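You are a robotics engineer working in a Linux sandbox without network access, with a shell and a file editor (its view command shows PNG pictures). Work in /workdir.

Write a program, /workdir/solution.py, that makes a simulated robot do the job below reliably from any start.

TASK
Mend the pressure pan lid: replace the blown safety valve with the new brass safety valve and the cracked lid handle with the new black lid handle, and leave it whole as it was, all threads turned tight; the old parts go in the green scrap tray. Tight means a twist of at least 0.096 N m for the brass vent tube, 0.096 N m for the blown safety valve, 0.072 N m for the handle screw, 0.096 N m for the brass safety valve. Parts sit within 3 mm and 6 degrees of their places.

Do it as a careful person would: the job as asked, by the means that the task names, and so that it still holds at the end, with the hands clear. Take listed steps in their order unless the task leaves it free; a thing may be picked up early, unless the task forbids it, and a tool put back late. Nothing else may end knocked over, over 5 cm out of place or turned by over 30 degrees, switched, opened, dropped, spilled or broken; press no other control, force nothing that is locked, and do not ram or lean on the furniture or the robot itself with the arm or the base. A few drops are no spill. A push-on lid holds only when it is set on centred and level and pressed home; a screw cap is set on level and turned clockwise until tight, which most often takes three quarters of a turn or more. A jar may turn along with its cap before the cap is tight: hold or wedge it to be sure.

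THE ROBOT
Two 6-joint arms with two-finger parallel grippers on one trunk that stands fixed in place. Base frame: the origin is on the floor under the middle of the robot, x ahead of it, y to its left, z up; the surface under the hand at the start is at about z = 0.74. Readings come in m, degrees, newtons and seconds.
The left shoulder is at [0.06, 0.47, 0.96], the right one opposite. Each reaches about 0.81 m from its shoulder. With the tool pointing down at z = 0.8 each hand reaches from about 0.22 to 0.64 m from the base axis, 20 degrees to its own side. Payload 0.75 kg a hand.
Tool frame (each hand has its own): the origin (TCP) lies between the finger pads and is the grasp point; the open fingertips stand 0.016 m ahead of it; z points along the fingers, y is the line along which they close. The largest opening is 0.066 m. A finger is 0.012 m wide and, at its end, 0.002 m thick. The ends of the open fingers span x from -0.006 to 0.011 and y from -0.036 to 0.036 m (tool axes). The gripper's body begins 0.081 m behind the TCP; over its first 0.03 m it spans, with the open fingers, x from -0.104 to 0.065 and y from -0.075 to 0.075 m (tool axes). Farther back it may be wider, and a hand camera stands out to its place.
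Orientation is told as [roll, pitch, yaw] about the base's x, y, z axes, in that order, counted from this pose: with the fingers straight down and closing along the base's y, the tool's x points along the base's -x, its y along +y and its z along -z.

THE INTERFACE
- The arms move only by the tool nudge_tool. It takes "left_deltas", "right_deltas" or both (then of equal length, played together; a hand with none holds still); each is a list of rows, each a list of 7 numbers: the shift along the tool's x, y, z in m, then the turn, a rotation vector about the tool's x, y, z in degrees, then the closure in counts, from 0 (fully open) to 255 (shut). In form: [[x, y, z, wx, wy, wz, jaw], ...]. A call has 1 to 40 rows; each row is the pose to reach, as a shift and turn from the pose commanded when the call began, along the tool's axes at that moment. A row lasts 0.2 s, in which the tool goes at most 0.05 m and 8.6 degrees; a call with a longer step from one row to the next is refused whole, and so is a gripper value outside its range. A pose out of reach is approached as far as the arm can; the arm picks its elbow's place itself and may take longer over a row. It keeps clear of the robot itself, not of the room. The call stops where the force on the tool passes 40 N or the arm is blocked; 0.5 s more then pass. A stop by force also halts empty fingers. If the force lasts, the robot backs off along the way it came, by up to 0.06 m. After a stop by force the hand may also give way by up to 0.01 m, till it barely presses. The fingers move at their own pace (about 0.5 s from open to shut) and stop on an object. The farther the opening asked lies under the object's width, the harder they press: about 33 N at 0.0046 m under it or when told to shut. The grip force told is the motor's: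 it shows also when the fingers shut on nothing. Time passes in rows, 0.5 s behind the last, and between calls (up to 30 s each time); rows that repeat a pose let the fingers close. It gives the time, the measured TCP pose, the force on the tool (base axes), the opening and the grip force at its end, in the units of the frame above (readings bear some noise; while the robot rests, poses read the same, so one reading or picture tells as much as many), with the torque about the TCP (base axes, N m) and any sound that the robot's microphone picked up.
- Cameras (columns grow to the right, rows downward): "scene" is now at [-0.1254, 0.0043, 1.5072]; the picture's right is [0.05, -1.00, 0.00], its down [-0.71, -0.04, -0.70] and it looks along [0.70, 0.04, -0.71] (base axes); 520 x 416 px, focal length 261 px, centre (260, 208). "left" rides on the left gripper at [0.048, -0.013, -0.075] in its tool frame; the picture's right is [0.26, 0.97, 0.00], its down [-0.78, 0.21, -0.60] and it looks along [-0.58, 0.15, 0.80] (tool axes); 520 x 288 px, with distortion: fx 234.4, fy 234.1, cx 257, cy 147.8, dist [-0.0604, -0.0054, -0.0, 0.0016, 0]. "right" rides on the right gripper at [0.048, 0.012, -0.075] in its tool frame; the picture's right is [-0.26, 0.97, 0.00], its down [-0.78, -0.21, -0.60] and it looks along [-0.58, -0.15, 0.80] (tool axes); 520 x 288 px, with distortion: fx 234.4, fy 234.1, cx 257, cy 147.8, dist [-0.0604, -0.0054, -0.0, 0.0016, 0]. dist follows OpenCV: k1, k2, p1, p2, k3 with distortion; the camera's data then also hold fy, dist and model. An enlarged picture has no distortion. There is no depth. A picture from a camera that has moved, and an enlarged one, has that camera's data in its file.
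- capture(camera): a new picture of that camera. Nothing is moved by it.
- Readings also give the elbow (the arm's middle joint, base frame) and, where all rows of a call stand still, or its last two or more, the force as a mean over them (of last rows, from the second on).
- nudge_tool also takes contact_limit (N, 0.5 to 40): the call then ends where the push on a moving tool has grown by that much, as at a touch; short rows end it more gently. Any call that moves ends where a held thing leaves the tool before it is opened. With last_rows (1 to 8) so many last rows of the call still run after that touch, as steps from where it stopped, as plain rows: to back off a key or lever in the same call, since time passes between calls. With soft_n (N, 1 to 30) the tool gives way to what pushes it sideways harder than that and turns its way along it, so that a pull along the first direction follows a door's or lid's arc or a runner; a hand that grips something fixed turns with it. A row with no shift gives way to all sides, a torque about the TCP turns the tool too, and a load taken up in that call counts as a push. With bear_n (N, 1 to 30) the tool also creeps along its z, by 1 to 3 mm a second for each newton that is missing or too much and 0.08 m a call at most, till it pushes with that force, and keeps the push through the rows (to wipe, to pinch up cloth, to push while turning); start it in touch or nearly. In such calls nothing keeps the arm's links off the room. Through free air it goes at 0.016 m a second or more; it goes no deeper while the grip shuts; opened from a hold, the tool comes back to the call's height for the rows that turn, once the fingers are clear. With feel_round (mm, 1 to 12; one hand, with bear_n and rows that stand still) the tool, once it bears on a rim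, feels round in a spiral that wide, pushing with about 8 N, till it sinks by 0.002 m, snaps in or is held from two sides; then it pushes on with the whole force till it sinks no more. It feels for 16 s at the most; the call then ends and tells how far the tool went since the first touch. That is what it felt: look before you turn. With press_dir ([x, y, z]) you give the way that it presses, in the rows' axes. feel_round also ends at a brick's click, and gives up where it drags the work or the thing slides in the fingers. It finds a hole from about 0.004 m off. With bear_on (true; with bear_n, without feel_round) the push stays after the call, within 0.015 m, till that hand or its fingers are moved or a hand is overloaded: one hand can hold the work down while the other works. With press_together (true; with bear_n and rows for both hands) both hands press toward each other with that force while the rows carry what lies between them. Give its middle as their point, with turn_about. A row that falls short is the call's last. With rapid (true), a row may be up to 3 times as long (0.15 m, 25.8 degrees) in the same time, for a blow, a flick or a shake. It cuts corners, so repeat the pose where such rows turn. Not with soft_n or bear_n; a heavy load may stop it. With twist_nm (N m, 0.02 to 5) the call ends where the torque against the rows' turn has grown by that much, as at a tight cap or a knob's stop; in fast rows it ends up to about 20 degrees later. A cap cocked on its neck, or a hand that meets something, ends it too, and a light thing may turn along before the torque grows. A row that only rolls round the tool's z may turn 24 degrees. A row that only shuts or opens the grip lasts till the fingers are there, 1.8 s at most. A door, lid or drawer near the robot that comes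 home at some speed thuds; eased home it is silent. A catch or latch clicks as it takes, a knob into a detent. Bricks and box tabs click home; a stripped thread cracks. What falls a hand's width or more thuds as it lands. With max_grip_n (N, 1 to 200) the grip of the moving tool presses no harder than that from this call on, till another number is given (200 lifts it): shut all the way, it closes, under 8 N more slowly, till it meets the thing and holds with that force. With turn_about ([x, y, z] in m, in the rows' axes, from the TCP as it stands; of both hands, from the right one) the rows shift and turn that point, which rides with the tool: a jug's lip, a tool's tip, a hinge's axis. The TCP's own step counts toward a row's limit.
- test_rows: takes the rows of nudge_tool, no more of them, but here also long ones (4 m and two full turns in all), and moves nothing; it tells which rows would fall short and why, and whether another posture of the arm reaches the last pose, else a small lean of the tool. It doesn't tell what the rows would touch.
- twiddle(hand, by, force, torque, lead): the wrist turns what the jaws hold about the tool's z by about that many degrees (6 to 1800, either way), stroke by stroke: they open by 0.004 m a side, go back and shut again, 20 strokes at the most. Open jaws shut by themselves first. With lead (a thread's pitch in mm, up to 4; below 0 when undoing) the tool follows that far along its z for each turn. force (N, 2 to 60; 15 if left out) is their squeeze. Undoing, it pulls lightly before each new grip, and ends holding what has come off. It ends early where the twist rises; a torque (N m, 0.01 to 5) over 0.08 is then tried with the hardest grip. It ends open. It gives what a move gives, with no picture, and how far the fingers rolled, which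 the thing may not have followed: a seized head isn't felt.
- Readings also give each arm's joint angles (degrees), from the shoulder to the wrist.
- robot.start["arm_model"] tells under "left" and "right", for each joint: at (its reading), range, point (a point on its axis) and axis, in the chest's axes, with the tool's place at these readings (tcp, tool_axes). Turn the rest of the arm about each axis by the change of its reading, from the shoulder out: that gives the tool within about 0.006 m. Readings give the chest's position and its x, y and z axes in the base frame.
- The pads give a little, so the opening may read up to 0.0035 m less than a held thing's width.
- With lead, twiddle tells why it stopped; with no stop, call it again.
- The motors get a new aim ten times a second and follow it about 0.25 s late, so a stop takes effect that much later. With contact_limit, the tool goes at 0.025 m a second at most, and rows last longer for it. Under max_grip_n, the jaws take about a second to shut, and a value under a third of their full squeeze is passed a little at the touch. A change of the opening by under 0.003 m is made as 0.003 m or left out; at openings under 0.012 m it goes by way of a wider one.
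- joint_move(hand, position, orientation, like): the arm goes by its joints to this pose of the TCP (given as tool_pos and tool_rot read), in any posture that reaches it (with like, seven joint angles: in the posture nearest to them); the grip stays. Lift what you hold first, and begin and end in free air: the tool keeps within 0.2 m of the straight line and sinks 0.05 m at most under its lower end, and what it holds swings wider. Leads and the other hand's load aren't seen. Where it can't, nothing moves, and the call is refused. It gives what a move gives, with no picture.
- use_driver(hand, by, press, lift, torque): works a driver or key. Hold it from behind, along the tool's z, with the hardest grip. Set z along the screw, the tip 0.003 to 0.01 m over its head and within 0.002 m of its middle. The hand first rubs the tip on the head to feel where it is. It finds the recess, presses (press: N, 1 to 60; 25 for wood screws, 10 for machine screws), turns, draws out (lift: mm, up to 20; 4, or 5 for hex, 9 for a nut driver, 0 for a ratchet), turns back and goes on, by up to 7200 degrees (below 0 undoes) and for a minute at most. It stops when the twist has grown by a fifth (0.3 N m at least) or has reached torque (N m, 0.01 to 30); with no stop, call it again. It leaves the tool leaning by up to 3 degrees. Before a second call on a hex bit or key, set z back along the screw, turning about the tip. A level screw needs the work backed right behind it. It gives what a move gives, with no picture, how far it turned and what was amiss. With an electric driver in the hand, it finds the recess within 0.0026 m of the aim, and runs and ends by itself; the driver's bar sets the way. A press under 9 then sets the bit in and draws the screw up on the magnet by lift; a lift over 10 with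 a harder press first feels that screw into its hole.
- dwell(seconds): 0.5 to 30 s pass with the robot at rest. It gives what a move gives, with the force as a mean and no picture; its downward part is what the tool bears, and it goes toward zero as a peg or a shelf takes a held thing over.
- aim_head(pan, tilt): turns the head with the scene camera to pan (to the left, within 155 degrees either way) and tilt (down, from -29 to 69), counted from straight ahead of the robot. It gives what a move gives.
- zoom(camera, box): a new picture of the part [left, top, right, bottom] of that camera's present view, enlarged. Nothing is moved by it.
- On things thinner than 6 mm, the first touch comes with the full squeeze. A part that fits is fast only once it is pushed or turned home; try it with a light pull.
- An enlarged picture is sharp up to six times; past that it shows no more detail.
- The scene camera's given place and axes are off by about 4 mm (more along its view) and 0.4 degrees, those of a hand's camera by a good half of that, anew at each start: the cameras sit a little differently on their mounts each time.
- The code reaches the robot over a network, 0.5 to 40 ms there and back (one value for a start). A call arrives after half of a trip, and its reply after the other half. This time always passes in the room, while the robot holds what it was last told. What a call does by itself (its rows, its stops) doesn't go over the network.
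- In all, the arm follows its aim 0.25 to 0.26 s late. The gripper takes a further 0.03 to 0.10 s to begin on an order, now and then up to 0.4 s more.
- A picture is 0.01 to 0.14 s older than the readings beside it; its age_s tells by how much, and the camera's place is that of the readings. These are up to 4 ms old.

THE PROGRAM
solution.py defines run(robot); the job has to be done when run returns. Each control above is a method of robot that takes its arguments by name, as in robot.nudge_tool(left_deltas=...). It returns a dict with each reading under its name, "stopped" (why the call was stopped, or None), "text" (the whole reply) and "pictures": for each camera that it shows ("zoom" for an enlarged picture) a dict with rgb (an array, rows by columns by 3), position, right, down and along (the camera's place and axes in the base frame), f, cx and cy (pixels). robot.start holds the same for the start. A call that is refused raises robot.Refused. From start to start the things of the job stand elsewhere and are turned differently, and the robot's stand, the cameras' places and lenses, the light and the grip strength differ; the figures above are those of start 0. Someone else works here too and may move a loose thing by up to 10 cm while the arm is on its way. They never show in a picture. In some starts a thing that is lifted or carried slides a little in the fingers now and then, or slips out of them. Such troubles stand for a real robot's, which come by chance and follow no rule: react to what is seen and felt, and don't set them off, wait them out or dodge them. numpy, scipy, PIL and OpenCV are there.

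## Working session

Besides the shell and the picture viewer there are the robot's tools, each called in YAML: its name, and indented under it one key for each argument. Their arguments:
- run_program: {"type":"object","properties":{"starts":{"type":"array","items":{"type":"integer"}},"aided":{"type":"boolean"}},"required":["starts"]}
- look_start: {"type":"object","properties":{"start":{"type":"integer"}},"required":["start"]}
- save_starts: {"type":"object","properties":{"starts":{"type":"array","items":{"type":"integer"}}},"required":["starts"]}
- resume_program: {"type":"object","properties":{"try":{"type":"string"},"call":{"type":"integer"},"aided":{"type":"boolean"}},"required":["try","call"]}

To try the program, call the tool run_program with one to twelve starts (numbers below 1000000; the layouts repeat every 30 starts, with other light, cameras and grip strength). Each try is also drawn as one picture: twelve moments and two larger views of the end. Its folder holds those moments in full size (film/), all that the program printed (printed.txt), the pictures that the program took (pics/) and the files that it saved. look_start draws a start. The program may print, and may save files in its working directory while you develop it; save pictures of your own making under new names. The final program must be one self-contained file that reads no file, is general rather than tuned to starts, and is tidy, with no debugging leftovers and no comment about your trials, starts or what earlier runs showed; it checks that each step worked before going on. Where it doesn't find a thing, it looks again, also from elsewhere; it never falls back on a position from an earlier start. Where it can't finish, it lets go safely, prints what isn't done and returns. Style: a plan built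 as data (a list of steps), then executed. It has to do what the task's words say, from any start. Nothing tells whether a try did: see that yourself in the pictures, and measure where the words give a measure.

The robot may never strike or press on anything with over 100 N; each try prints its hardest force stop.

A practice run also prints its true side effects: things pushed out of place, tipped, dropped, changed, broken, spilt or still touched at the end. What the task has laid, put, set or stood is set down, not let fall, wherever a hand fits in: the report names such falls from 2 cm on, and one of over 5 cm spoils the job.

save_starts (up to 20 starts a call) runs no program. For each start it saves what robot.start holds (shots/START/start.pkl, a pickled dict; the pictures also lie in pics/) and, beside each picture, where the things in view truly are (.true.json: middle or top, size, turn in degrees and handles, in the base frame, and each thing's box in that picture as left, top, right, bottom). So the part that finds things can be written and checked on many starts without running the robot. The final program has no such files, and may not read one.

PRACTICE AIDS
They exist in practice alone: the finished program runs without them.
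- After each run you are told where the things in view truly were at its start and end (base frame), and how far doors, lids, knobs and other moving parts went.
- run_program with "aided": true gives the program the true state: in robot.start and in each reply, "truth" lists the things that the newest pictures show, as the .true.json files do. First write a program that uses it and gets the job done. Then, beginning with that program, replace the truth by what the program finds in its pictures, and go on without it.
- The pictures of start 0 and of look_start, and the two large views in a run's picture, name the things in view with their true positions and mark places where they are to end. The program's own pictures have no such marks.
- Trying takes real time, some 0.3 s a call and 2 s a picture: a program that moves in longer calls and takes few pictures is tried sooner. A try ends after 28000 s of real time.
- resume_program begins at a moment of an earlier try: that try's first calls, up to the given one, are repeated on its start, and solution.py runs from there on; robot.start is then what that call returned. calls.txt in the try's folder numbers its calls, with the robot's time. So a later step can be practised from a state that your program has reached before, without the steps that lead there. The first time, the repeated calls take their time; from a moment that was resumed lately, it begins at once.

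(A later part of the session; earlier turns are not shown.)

```bash
cd /workdir && ls -la . src exp tools && wc -l src/*.py exp/*.py tools/*.py && cat mk.sh res.sh
```

```text
.:
total 96
drwxr-xr-x 10 agent agent  4096 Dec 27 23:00 .
drwxr-xr-x 22 root  root   4096 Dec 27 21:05 ..
drwxr-xr-x  2 agent agent  4096 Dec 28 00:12 exp
-rwxr-xr-x  1 agent agent   118 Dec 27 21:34 mk.sh
drwxr-xr-x  2 agent agent  4096 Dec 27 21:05 pics
-rwxr-xr-x  1 agent agent   609 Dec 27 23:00 res.sh
drwxr-xr-x 40 agent agent  4096 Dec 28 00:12 runs
drwxr-xr-x 22 agent agent  4096 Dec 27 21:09 shots
-rw-r--r--  1 agent agent 45593 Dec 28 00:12 solution.py
drwxr-xr-x  2 agent agent  4096 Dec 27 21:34 src
drwxr-xr-x  3 agent agent  4096 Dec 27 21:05 start0
drwxr-xr-x  2 agent agent  4096 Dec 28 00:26 tools
drwxr-xr-x  2 agent agent  4096 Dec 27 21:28 view

exp:
total 108
drwxr-xr-x  2 agent agent 4096 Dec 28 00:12 .
drwxr-xr-x 10 agent agent 4096 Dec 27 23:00 ..
-rw-r--r--  1 agent agent 6460 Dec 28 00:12 blob.py
-rw-r--r--  1 agent agent 2933 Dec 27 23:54 common.py
-rw-r--r--  1 agent agent 1498 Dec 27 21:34 dev.py
-rw-r--r--  1 agent agent  502 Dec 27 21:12 e1.py
-rw-r--r--  1 agent agent  948 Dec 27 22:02 e10.py
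-rw-r--r--  1 agent agent 1342 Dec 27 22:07 e11.py
-rw-r--r--  1 agent agent 1237 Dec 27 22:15 e12.py
-rw-r--r--  1 agent agent 1004 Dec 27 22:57 e13.py
-rw-r--r--  1 agent agent 1607 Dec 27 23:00 e14.py
-rw-r--r--  1 agent agent 3674 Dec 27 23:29 e15.py
-rw-r--r--  1 agent agent 1729 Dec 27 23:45 e16.py
-rw-r--r--  1 agent agent 1868 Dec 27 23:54 e17.py
-rw-r--r--  1 agent agent 2219 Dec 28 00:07 e18.py
-rw-r--r--  1 agent agent 1480 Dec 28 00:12 e19.py
-rw-r--r--  1 agent agent 1420 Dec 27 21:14 e2.py
-rw-r--r--  1 agent agent 1212 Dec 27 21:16 e3.py
-rw-r--r--  1 agent agent 2074 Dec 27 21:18 e4.py
-rw-r--r--  1 agent agent 2076 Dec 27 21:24 e5.py
-rw-r--r--  1 agent agent 1579 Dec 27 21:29 e6.py
-rw-r--r--  1 agent agent 1785 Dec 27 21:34 e7.py
-rw-r--r--  1 agent agent 1036 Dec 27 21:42 e8.py
-rw-r--r--  1 agent agent 1186 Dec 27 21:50 e9.py
-rw-r--r--  1 agent agent 1072 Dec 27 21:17 kin.py
-rw-r--r--  1 agent agent 2742 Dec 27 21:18 lib0.py

src:
total 60
drwxr-xr-x  2 agent agent  4096 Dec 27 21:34 .
drwxr-xr-x 10 agent agent  4096 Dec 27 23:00 ..
-rw-r--r--  1 agent agent  7038 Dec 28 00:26 10_geom.py
-rw-r--r--  1 agent agent 13040 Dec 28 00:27 20_vision.py
-rw-r--r--  1 agent agent  4391 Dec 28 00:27 30_models.py
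-rw-r--r--  1 agent agent 17844 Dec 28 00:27 40_arm.py

tools:
total 140
drwxr-xr-x  2 agent agent 4096 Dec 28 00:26 .
drwxr-xr-x 10 agent agent 4096 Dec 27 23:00 ..
-rw-r--r--  1 agent agent  499 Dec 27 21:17 an1.py
-rw-r--r--  1 agent agent 1095 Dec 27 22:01 an10.py
-rw-r--r--  1 agent agent 1113 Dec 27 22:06 an11.py
-rw-r--r--  1 agent agent  762 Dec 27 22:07 an12.py
-rw-r--r--  1 agent agent 1285 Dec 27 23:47 an13.py
-rw-r--r--  1 agent agent 2169 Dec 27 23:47 an14.py
-rw-r--r--  1 agent agent 3261 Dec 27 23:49 an15.py
-rw-r--r--  1 agent agent 1695 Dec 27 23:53 an16.py
-rw-r--r--  1 agent agent 1020 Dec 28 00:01 an17.py
-rw-r--r--  1 agent agent 2666 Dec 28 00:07 an18.py
-rw-r--r--  1 agent agent  376 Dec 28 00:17 an19.py
-rw-r--r--  1 agent agent 1040 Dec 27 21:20 an2.py
-rw-r--r--  1 agent agent 2284 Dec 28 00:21 an20.py
-rw-r--r--  1 agent agent  802 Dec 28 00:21 an21.py
-rw-r--r--  1 agent agent 1871 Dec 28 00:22 an22.py
-rw-r--r--  1 agent agent 1736 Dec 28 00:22 an23.py
-rw-r--r--  1 agent agent 1837 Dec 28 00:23 an24.py
-rw-r--r--  1 agent agent 1840 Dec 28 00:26 an25.py
-rw-r--r--  1 agent agent  865 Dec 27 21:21 an3.py
-rw-r--r--  1 agent agent 1956 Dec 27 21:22 an4.py
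-rw-r--r--  1 agent agent  728 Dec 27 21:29 an5.py
-rw-r--r--  1 agent agent 3547 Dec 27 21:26 an6.py
-rw-r--r--  1 agent agent 1967 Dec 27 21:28 an7.py
-rw-r--r--  1 agent agent 1104 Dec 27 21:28 an8.py
-rw-r--r--  1 agent agent 1473 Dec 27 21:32 an9.py
-rw-r--r--  1 agent agent  367 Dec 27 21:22 base.py
-rw-r--r--  1 agent agent 3144 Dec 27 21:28 bundle.py
-rw-r--r--  1 agent agent 1408 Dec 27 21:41 calls.py
-rw-r--r--  1 agent agent  602 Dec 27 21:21 draw.py
-rw-r--r--  1 agent agent  711 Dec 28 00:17 layouts.py
-rw-r--r--  1 agent agent  278 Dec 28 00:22 m5.pkl
-rw-r--r--  1 agent agent  886 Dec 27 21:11 mont.py
-rw-r--r--  1 agent agent 1012 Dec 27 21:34 rec.py
   198 src/10_geom.py
   239 src/20_vision.py
    73 src/30_models.py
   372 src/40_arm.py
     3 exp/blob.py
    57 exp/common.py
    30 exp/dev.py
    14 exp/e1.py
    22 exp/e10.py
    22 exp/e11.py
    19 exp/e12.py
    22 exp/e13.py
    25 exp/e14.py
    44 exp/e15.py
    24 exp/e16.py
    24 exp/e17.py
    29 exp/e18.py
    22 exp/e19.py
    23 exp/e2.py
    26 exp/e3.py
    40 exp/e4.py
    35 exp/e5.py
    29 exp/e6.py
    31 exp/e7.py
    19 exp/e8.py
    21 exp/e9.py
    26 exp/kin.py
    53 exp/lib0.py
    10 tools/an1.py
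    17 tools/an10.py
    12 tools/an11.py
     8 tools/an12.py
    22 tools/an13.py
    34 tools/an14.py
    41 tools/an15.py
    15 tools/an16.py
    13 tools/an17.py
    41 tools/an18.py
     4 tools/an19.py
    21 tools/an2.py
    33 tools/an20.py
    10 tools/an21.py
    20 tools/an22.py
    15 tools/an23.py
    22 tools/an24.py
    14 tools/an25.py
    15 tools/an3.py
    29 tools/an4.py
    12 tools/an5.py
    44 tools/an6.py
    29 tools/an7.py
    15 tools/an8.py
    26 tools/an9.py
     6 tools/base.py
    51 tools/bundle.py
    21 tools/calls.py
    11 tools/draw.py
    12 tools/layouts.py
    18 tools/mont.py
    19 tools/rec.py
  2202 total
#!/bin/bash
cat src/*.py exp/dev.py "$@" > solution.py; python3 -c "import ast;ast.parse(open('solution.py').read())"
#!/bin/bash
# res.sh run key files...   builds solution.py with the saved state embedded
run=$1; key=$2; shift; shift
python3 - "$run" "$key" <<'PY'
import pickle,sys,base64
S=pickle.load(open(f'/workdir/runs/{sys.argv[1]}/calls.pkl','rb'))['S']
k=sys.argv[2]; k=int(k) if k.isdigit() and int(k) in S else k
print('keys',{a:b['call'] for a,b in S.items()})
open('/workdir/exp/blob.py','w').write('import base64\nSAVED=pickle.loads(base64.b64decode(%r))\nCALLS.extend([dict(control="x",args={},tag="",reply={})]*SAVED["call"])\n'%base64.b64encode(pickle.dumps(S[k])))
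PY
./mk.sh exp/common.py exp/blob.py "$@"
```

```bash
cd /workdir && cat src/00* src/10_geom.py src/20_vision.py
```

```text
from copy import copy

import cv2
import numpy as np
from scipy.spatial import ConvexHull
from scipy.spatial.transform import Rotation

MM = 0.001
TABLE = 0.74
UP = np.array([0.0, 0.0, 1.0])
DOWNWARD = np.diag([-1.0, 1.0, -1.0])


# ---------------------------------------------------------------- poses (4 x 4 matrices)

def turn(degrees):
    """Rotation matrix of a rotation vector in degrees."""
    return cv2.Rodrigues(np.radians(np.asarray(degrees, float)))[0]


def turn_of(rot):
    """Rotation vector in degrees of a rotation matrix."""
    return Rotation.from_matrix(rot).as_rotvec(degrees=True)


def pose(pos=(0, 0, 0), rot=None):
    out = np.eye(4)
    out[:3, 3] = pos
    if rot is not None:
        out[:3, :3] = rot
    return out


def shift(x=0.0, y=0.0, z=0.0):
    return pose((x, y, z))


def spin(degrees):
    return pose(rot=turn((0, 0, degrees)))


def flat(x, y, z, yaw):
    return pose((x, y, z), turn((0, 0, yaw)))


def inv(a):
    return pose(-a[:3, :3].T @ a[:3, 3], a[:3, :3].T)


def carry(a, points):
    return np.asarray(points, float) @ a[:3, :3].T + a[:3, 3]


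def yaw_of(a):
    return float(np.degrees(np.arctan2(a[1, 0], a[0, 0])))


def wrap(degrees, period=360.0):
    return (degrees + period / 2) % period - period / 2


def unit(v):
    v = np.asarray(v, float)
    return v / np.maximum(np.linalg.norm(v, axis=-1, keepdims=True), 1e-12)


def angle_between(a, b):
    return float(np.degrees(np.arccos(np.clip(unit(a) @ unit(b), -1, 1))))


def align(a, b):
    """The least rotation that takes direction a to direction b."""
    axis = np.cross(unit(a), unit(b))
    if np.linalg.norm(axis) < 1e-9:
        axis = np.cross(unit(a), (0.6, 0.8, 0.01))
    return turn(unit(axis) * angle_between(a, b))


def twist(step, about):
    """The motion of a shift (m) and a turn (degrees) about a point."""
    rot = turn(step[3:])
    return pose(about - rot @ about + step[:3], rot)


def twist_of(motion, about):
    return np.r_[carry(motion, about) - about, turn_of(motion[:3, :3])]


# ---------------------------------------------------------------- shapes (given in mm)

class Solid:
    """A convex body. Its outline counts as an edge, and so does every fold sharper than `fold`.
    One without weight isn't looked for; one that doesn't block is hollow."""

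    def __init__(self, points, fold=28.0, weight=1.0, blocks=True):
        self.points = np.asarray(points, float) * MM
        self.weight, self.blocks = weight, blocks
        hull = ConvexHull(self.points)
        face, corner = np.nonzero(hull.neighbors > np.arange(len(hull.neighbors))[:, None])
        other = hull.neighbors[face, corner]
        normals = hull.equations[:, :3]
        bend = np.degrees(np.arccos(np.clip((normals[face] * normals[other]).sum(1), -1, 1)))
        real = bend > 0.05
        face, corner, other = face[real], corner[real], other[real]
        self.starts = self.points[hull.simplices[face, (corner + 1) % 3]]
        self.ends = self.points[hull.simplices[face, (corner + 2) % 3]]
        self.sides = hull.equations[face], hull.equations[other]
        self.sharp = bend[real] > fold
        self.planes = hull.equations[np.unique(hull.equations.round(6), axis=0, return_index=True)[1]]
        self.middle = (self.points.min(0) + self.points.max(0)) / 2
        self.radius = np.linalg.norm(self.points - self.middle, axis=1).max()

    def moved(self, by):
        other, back = copy(self), inv(by)
        for name in ("points", "starts", "ends", "middle"):
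            setattr(other, name, carry(by, getattr(self, name)))
        other.sides, other.planes = [side @ back for side in self.sides], self.planes @ back
        return other

    def edges(self, eye):
        first, second = (side[:, :3] @ eye + side[:, 3] > 0 for side in self.sides)
        seen = (first != second) | (first & self.sharp)
        return self.starts[seen], self.ends[seen]

    def hides(self, eye, points, margin):
        rays = points - eye
        way = unit(rays)
        near = np.linalg.norm(np.cross(way, self.middle - eye), axis=1) < self.radius + abs(margin)
        out = np.zeros(len(points), bool)
        if near.any():
            slope = rays[near] @ self.planes[:, :3].T
            slope[np.abs(slope) < 1e-12] = 1e-12
            at = -(self.planes[:, :3] @ eye + self.planes[:, 3] - margin) / slope
            enter = np.where(slope < 0, at, 0.0).max(1)
            out[near] = enter < np.where(slope > 0, at, 1.0).min(1)
        return out

    def depth(self, points):
        """How far each point lies outside (at least), or inside where negative."""
        return (points @ self.planes[:, :3].T + self.planes[:, 3]).max(1)


class Ring:
    """A circle drawn on a surface that faces up, such as the rim of a hole."""

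    blocks = False

    def __init__(self, x, y, z, radius, weight=1.0):
        self.points = np.array(circle(radius, z, x, y, 64)) * MM
        self.normal, self.weight = UP, weight

    def moved(self, by):
        other = copy(self)
        other.points, other.normal = carry(by, self.points), by[:3, :3] @ self.normal
        return other

    def edges(self, eye):
        keep = slice(None) if (eye - self.points[0]) @ self.normal > 0 else slice(0)
        return self.points[keep], np.roll(self.points, 1, 0)[keep]


def circle(radius, z, x=0.0, y=0.0, n=48):
    return [(x + radius * np.cos(a), y + radius * np.sin(a), z) for a in np.arange(n) * 2 * np.pi / n]


def lathe(profile, x=0.0, y=0.0, n=48, **options):
    return Solid([p for radius, z in profile for p in circle(radius, z, x, y, n)], **options)


def box(x0, x1, half_y, z0, z1, y=0.0, **options):
    return Solid([(x, y + side, z) for x in (x0, x1) for side in (-half_y, half_y) for z in (z0, z1)], **options)


def rounded(corners, radius, **options):
    """The hull of balls round the given points: only its outline shows."""
    ball = [(radius * np.cos(e) * np.cos(a), radius * np.cos(e) * np.sin(a), radius * np.sin(e))
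            for e in np.radians(np.arange(-90, 91, 30)) for a in np.radians(np.arange(0, 360, 30))]
    return Solid((np.array(corners, float)[:, None] + ball).reshape(-1, 3), fold=180.0, **options)


def moved(model, by):
    return [part.moved(by) for part in model]


def samples(model, step):
    """Points along the edges of a model, about a step apart."""
    points = np.vstack([np.linspace(a, b, int(np.linalg.norm(b - a) / step * 2) + 2)
                        for part in model if part.blocks for a, b in zip(part.starts, part.ends)])
    return points[np.unique((points / step).round(), axis=0, return_index=True)[1]]


def clearance(solids, points, most):
    """How far the points stay from the solids and the table, up to `most`."""
    least, low, high = min(most, points[:, 2].min() - TABLE), points.min(0) - most, points.max(0) + most
    for solid in solids:
        if (solid.middle + solid.radius > low).all() and (solid.middle - solid.radius < high).all():
            least = min(least, solid.depth(points).min())
    return least


# ---------------------------------------------------------------- pictures and edge fitting

class View:
    """One picture with the pose of its camera in the frame that the models are placed in."""

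    def __init__(self, picture, camera=None):
        self.rgb = np.asarray(picture["rgb"])
        self.height, self.width = self.rgb.shape[:2]
        axes = np.array([picture["right"], picture["down"], picture["along"]], float).T
        u, _, v = np.linalg.svd(axes)
        self.camera = pose(picture["position"], u @ v) if camera is None else camera
        self.focal = np.array([picture["f"], picture.get("fy") or picture["f"]], float)
        self.centre = np.array([picture["cx"], picture["cy"]], float)
        dist = picture.get("dist")
        self.dist = np.zeros(5) if dist is None else np.asarray(dist, float)
        self.smooth = cv2.GaussianBlur(self.rgb.astype(np.float32), (0, 0), 0.8)

    @property
    def eye(self):
        return self.camera[:3, 3]

    def bend(self, xy):
        k1, k2, p1, p2, k3 = self.dist
        x, y = xy[..., 0], xy[..., 1]
        r2 = np.minimum(x * x + y * y, 3.0)
        gain = 1 + r2 * (k1 + r2 * (k2 + r2 * k3))
        return np.stack([x * gain + 2 * p1 * x * y + p2 * (r2 + 2 * x * x),
                         y * gain + p1 * (r2 + 2 * y * y) + 2 * p2 * x * y], -1)

    def project(self, points):
        local = (np.asarray(points, float) - self.eye) @ self.camera[:3, :3]
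        return self.bend(local[..., :2] / np.maximum(local[..., 2:], 1e-4)) * self.focal + self.centre

    def rays(self, pixels):
        seen = (np.asarray(pixels, float) - self.centre) / self.focal
        xy = seen.copy()
        for _ in range(8):
            xy += seen - self.bend(xy)
        return np.concatenate([xy, np.ones_like(xy[..., :1])], -1) @ self.camera[:3, :3].T

    def at_height(self, pixels, z):
        rays = self.rays(pixels)
        return self.eye + rays * (z - self.eye[2]) / np.minimum(rays[..., 2:], -1e-6)

    def scale(self, point):
        """Pixels per metre at a point."""
        return self.focal[0] / max((point - self.eye) @ self.camera[:3, 2], 0.01)

    def inside(self, pixels, margin=0.0):
        return ((pixels > margin) & (pixels < np.array([self.width, self.height]) - margin)).all(-1)

    def from_above(self, middle, half, grain):
        """The same picture as a camera here that looks straight down shows it, round a point."""
        focal, size = (self.eye[2] - middle[2]) / grain, int(2 * half / grain)
        centre = size / 2 + (middle - self.eye)[[1, 0]] / grain
        data = dict(position=self.eye, right=(0, -1, 0), down=(-1, 0, 0), along=-UP, f=focal, cx=centre[0], cy=centre[1])
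        grid = np.stack(np.meshgrid(np.arange(size), np.arange(size)), -1) + 0.5
        points = View(dict(data, rgb=self.rgb)).at_height(grid, middle[2])
        return View(dict(data, rgb=self.read(self.rgb, self.project(points))))

    def read(self, image, pixels):
        where = (np.asarray(pixels) - 0.5).astype(np.float32)
        return cv2.remap(image, where[..., 0], where[..., 1], cv2.INTER_LINEAR, borderMode=cv2.BORDER_REPLICATE)


class Outline:
    """Points on those edges of a placed model that a view shows, in the model's frame."""

    def __init__(self, view, model, place, others=(), spacing=4.0, most=700):
        eye = carry(inv(place), view.eye)
        starts, ends, weights = [], [], []
        for part in model:
            if part.weight > 0:
                a, b = part.edges(eye)
                starts.append(a), ends.append(b), weights.append(np.full(len(a), part.weight))
        starts, ends, weights = (np.concatenate(x) for x in (starts, ends, weights))
        a, b = view.project(carry(place, starts)), view.project(carry(place, ends))
        size = np.array([view.width, view.height])
        outside = (np.maximum(a, b) < 0).any(1) | (np.minimum(a, b) > size).any(1)
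        lengths = np.where(outside, 0.0, np.minimum(np.linalg.norm(b - a, axis=1), 2000.0))
        total = np.cumsum(lengths)
        marks = np.arange(0.5, total[-1] if len(total) else 0.0, max(spacing, lengths.sum() / (2 * most)))
        edge = np.searchsorted(total, marks)
        along = (1 - (total[edge] - marks) / lengths[edge])[:, None]
        points = starts[edge] + along * (ends - starts)[edge]
        keep = view.inside(view.project(carry(place, points)), 3)
        keep &= ~hidden(view.eye, carry(place, points), [(model, place)], -0.12 * MM)
        for other, where, margin in others:
            keep &= ~hidden(view.eye, carry(place, points), [(other, where)], margin)
        self.view = view
        self.points, self.weights = points[keep], weights[edge][keep]
        self.tangents = unit((ends - starts)[edge][keep])

    def in_picture(self, place):
        pixels = self.view.project(carry(place, self.points))
        along = unit(self.view.project(carry(place, self.points + 1e-4 * self.tangents)) - pixels)
        return pixels, along, along[:, ::-1] * (1, -1)

    def match(self, place, spread):
        """For each point the likeliest edge near it: where it is, its normal and how clear it is."""
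        reach = int(np.clip(2.5 * spread, 3, 40)) + 2
        pixels, along, across = self.in_picture(place)
        line = pixels[:, None] + across[:, None] * np.arange(-reach - 1, reach + 2)[:, None]
        colour = sum(self.view.read(self.view.smooth, line + step * along[:, None]) for step in (-1.5, 0, 1.5)) / 3
        strength, steep = (np.sqrt(((x[:, 2:] - x[:, :-2]) ** 2).mean(2)) for x in (tone_of(colour), colour))
        strength *= self.view.inside(line[:, 1:-1], 1)
        mid, before, after = strength[:, 3:-3], strength[:, 2:-4], strength[:, 4:-2]
        clear = np.clip(mid - 0.025, 0, None) / (mid + 0.06) * (mid >= before) * (mid > after)
        best = (clear * np.exp(-0.5 * (np.arange(3 - reach, reach - 2) / spread) ** 2)).argmax(1)
        rows, top = np.arange(len(pixels)), best + 3
        for _ in range(2):
            top = top - 1 + np.stack([steep[rows, top + k] for k in (-1, 0, 1)]).argmax(0)
        before, mid, after = (steep[rows, top + k] for k in (-1, 0, 1))
        offsets = top - reach + np.clip(0.5 * (after - before) / np.maximum(2 * mid - before - after, 1e-6), -0.5, 0.5)
        return pixels + across * offsets[:, None], across, clear[rows, best]


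def tone_of(colour):
    return np.log(colour + 22)


def hidden(eye, points, bodies, margin):
    out = np.zeros(len(points), bool)
    for model, place in bodies:
        back = inv(place)
        local_eye, local = carry(back, eye), carry(back, points)
        for part in model:
            if part.blocks and len(points):
                out |= part.hides(local_eye, local, margin)
    return out


class Fit:
    """A model's fitted place. `score` is the share of its edges that the pictures confirm, and `doubt`
    the covariance of the place, along and round its own axes at the point `about`."""

    def __init__(self, place, score=0.0, count=0, about=None, doubt=None):
        self.place, self.score, self.count, self.about, self.doubt = place, score, count, about, doubt


def doubts(shift_by, turn_by):
    """The covariance of a place that is unsure along (m) and round (degrees) its three axes."""
    return np.diag(np.r_[np.broadcast_to(shift_by, 3), np.broadcast_to(turn_by, 3)] ** 2 + 1e-14)


def fit(views, model, place, doubt, about=(0, 0, 0), others=(), start=2.0 * MM, expected=None):
    """Slide a model onto its edges. `doubt` is how far it may stray from `expected`, along and round its
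    own axes at the point `about`; `start` is how far off its edges may be at first."""
    about, slack = np.asarray(about, float), np.linalg.cholesky(doubt)
    expected = place if expected is None else expected
    probes = np.diag([1e-5] * 3 + [1e-2] * 3)
    outlines = []
    for step, share in enumerate((1, 1, 0.7, 0.5, 0.35, 0.25, 0.15, 0.1, 0.05, 0, 0)):
        if step % 4 == 0:
            outlines = [o for o in (Outline(v, model or v.model, place, others) for v in views) if len(o.points) > 3]
        if not outlines:
            return Fit(place, about=about, doubt=doubt)
        slopes, misses, weights, spreads, worths = [], [], [], [], []
        for outline in outlines:
            scale = outline.view.scale(carry(place, about))
            spread = max(share * start * scale, 1.0, 0.2 * MM * scale)
            goal, across, clear = outline.match(place, spread)
            pixels = outline.view.project(carry(place, outline.points))
            nudged = [outline.view.project(carry(place @ twist(p, about), outline.points)) for p in probes]
            slopes.append(np.stack([((n - pixels) * across).sum(1) for n in nudged], 1) / probes.diagonal())
            misses.append(((goal - pixels) * across).sum(1))
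            weights.append(clear * outline.weights)
            spreads.append(np.full(len(clear), spread))
            worths.append(np.full(len(clear), min(0.15, 50 / len(clear))))
        slope, miss, weight, spread, worth = (np.concatenate(x) for x in (slopes, misses, weights, spreads, worths))
        strayed = np.linalg.solve(slack, twist_of(inv(expected) @ place, about))
        move, scaled = np.zeros(6), slope @ slack
        for _ in range(4):
            trust = worth * weight / (spread ** 2 * 0.5 + (miss - slope @ move) ** 2)
            left = np.linalg.inv(scaled.T @ (scaled * trust[:, None]) + np.eye(6))
            move = slack @ left @ (scaled.T @ (trust * miss) - strayed)
        place = place @ twist(move, about)
    full = np.concatenate([o.weights for o in outlines])
    score = (np.minimum(weight * 2, full) * (np.abs(miss - slope @ move) < 1.2 * spread)).sum() / full.sum()
    return Fit(place, float(score), len(miss), about, slack @ left @ slack.T)


def responses(view, shrink):
    """For eight directions, how clearly an edge runs across each at every pixel of the shrunk picture."""
    small = cv2.resize(tone_of(view.smooth), None, fx=1 / shrink, fy=1 / shrink, interpolation=cv2.INTER_AREA)
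    gx, gy = (cv2.Sobel(small, cv2.CV_32F, dx, 1 - dx) / 4 for dx in (1, 0))
    xx, xy, yy = (gx * gx).mean(2), (gx * gy).mean(2), (gy * gy).mean(2)
    strength = np.sqrt(xx + yy)
    clear = np.clip(strength - 0.02, 0, None) / (strength + 0.07)
    maps = []
    for a in np.arange(8) * np.pi / 8:
        share = (xx * np.cos(a) ** 2 + xy * np.sin(2 * a) + yy * np.sin(a) ** 2) / (xx + yy + 1e-9)
        maps.append((clear * (share ** 3 - 0.3)).astype(np.float32))
    return maps


def seek(view, model, places, reach, about=(0, 0, 0), others=(), grain=0.8 * MM, keep=3, level=False):
    """Slide the outline of each trial place across the picture by up to `reach`; gives the best places."""
    scale = view.scale(carry(places[0], about))
    shrink = max(1, int(round(grain * scale)))
    span = int(np.ceil(reach * scale / shrink))
    maps = [np.pad(m, span + 1) for m in responses(view, shrink)]
    found = []
    for place in places:
        outline = Outline(view, model, place, others, spacing=max(3.0, 1.5 * shrink), most=250)
        if len(outline.points) < 8:
            continue
        pixels, _, across = outline.in_picture(place)
        bins = np.round(np.arctan2(across[:, 1], across[:, 0]) * 8 / np.pi).astype(int) % 8
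        total = np.zeros((2 * span + 1,) * 2, np.float32)
        for (u, v), k, weight in zip((pixels / shrink).astype(int) + 1, bins, outline.weights):
            total += weight * maps[k][v:v + 2 * span + 1, u:u + 2 * span + 1]
        total /= outline.weights.sum()
        for _ in range(keep):
            v, u = np.unravel_index(total.argmax(), total.shape)
            point = carry(place, about)
            pixel = view.project(point) + (np.array([u, v]) - span) * shrink
            there = (view.at_height(pixel, point[2]) if level
                     else view.eye + view.rays(pixel) * view.focal[0] / view.scale(point))
            found.append((float(total[v, u]), pose(there - point) @ place))
            total[max(v - 2, 0):v + 3, max(u - 2, 0):u + 3] = -1
    return sorted(found, key=lambda f: -f[0])[:keep]


def find(views, model, place, doubt, about, others):
    """Seek a model as far round a place as the doubt allows, then fit it."""
    spread = np.sqrt(np.diag(doubt))
    reach = float(np.clip(3 * spread[:3].max(), 3 * MM, 35 * MM))
    size = min(max(np.abs(part.points - about).max() for part in model), 0.1)
    grain = max(reach / 14, 0.3 * MM)
    pitch = np.degrees(2.5 * grain / size)
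    turns = [np.zeros(3)] + [np.eye(3)[axis] * sign * k * pitch for axis in range(3) for sign in (-1, 1)
                             for k in range(1, 1 + min(int(2.5 * spread[3 + axis] / pitch), 6))]
    trials = [place @ twist(np.r_[0, 0, 0, t], about) for t in turns]
    starts = [place] + [p for _, p in seek(views[0], model, trials, reach, about, others, grain, keep=2)]
    fits = [fit(views, model, start, doubt, about, others, min(4 * grain, 0.15 * size), place) for start in starts]
    return max(fits, key=lambda f: f.score)cat: 'src/00*': No such file or directory
```

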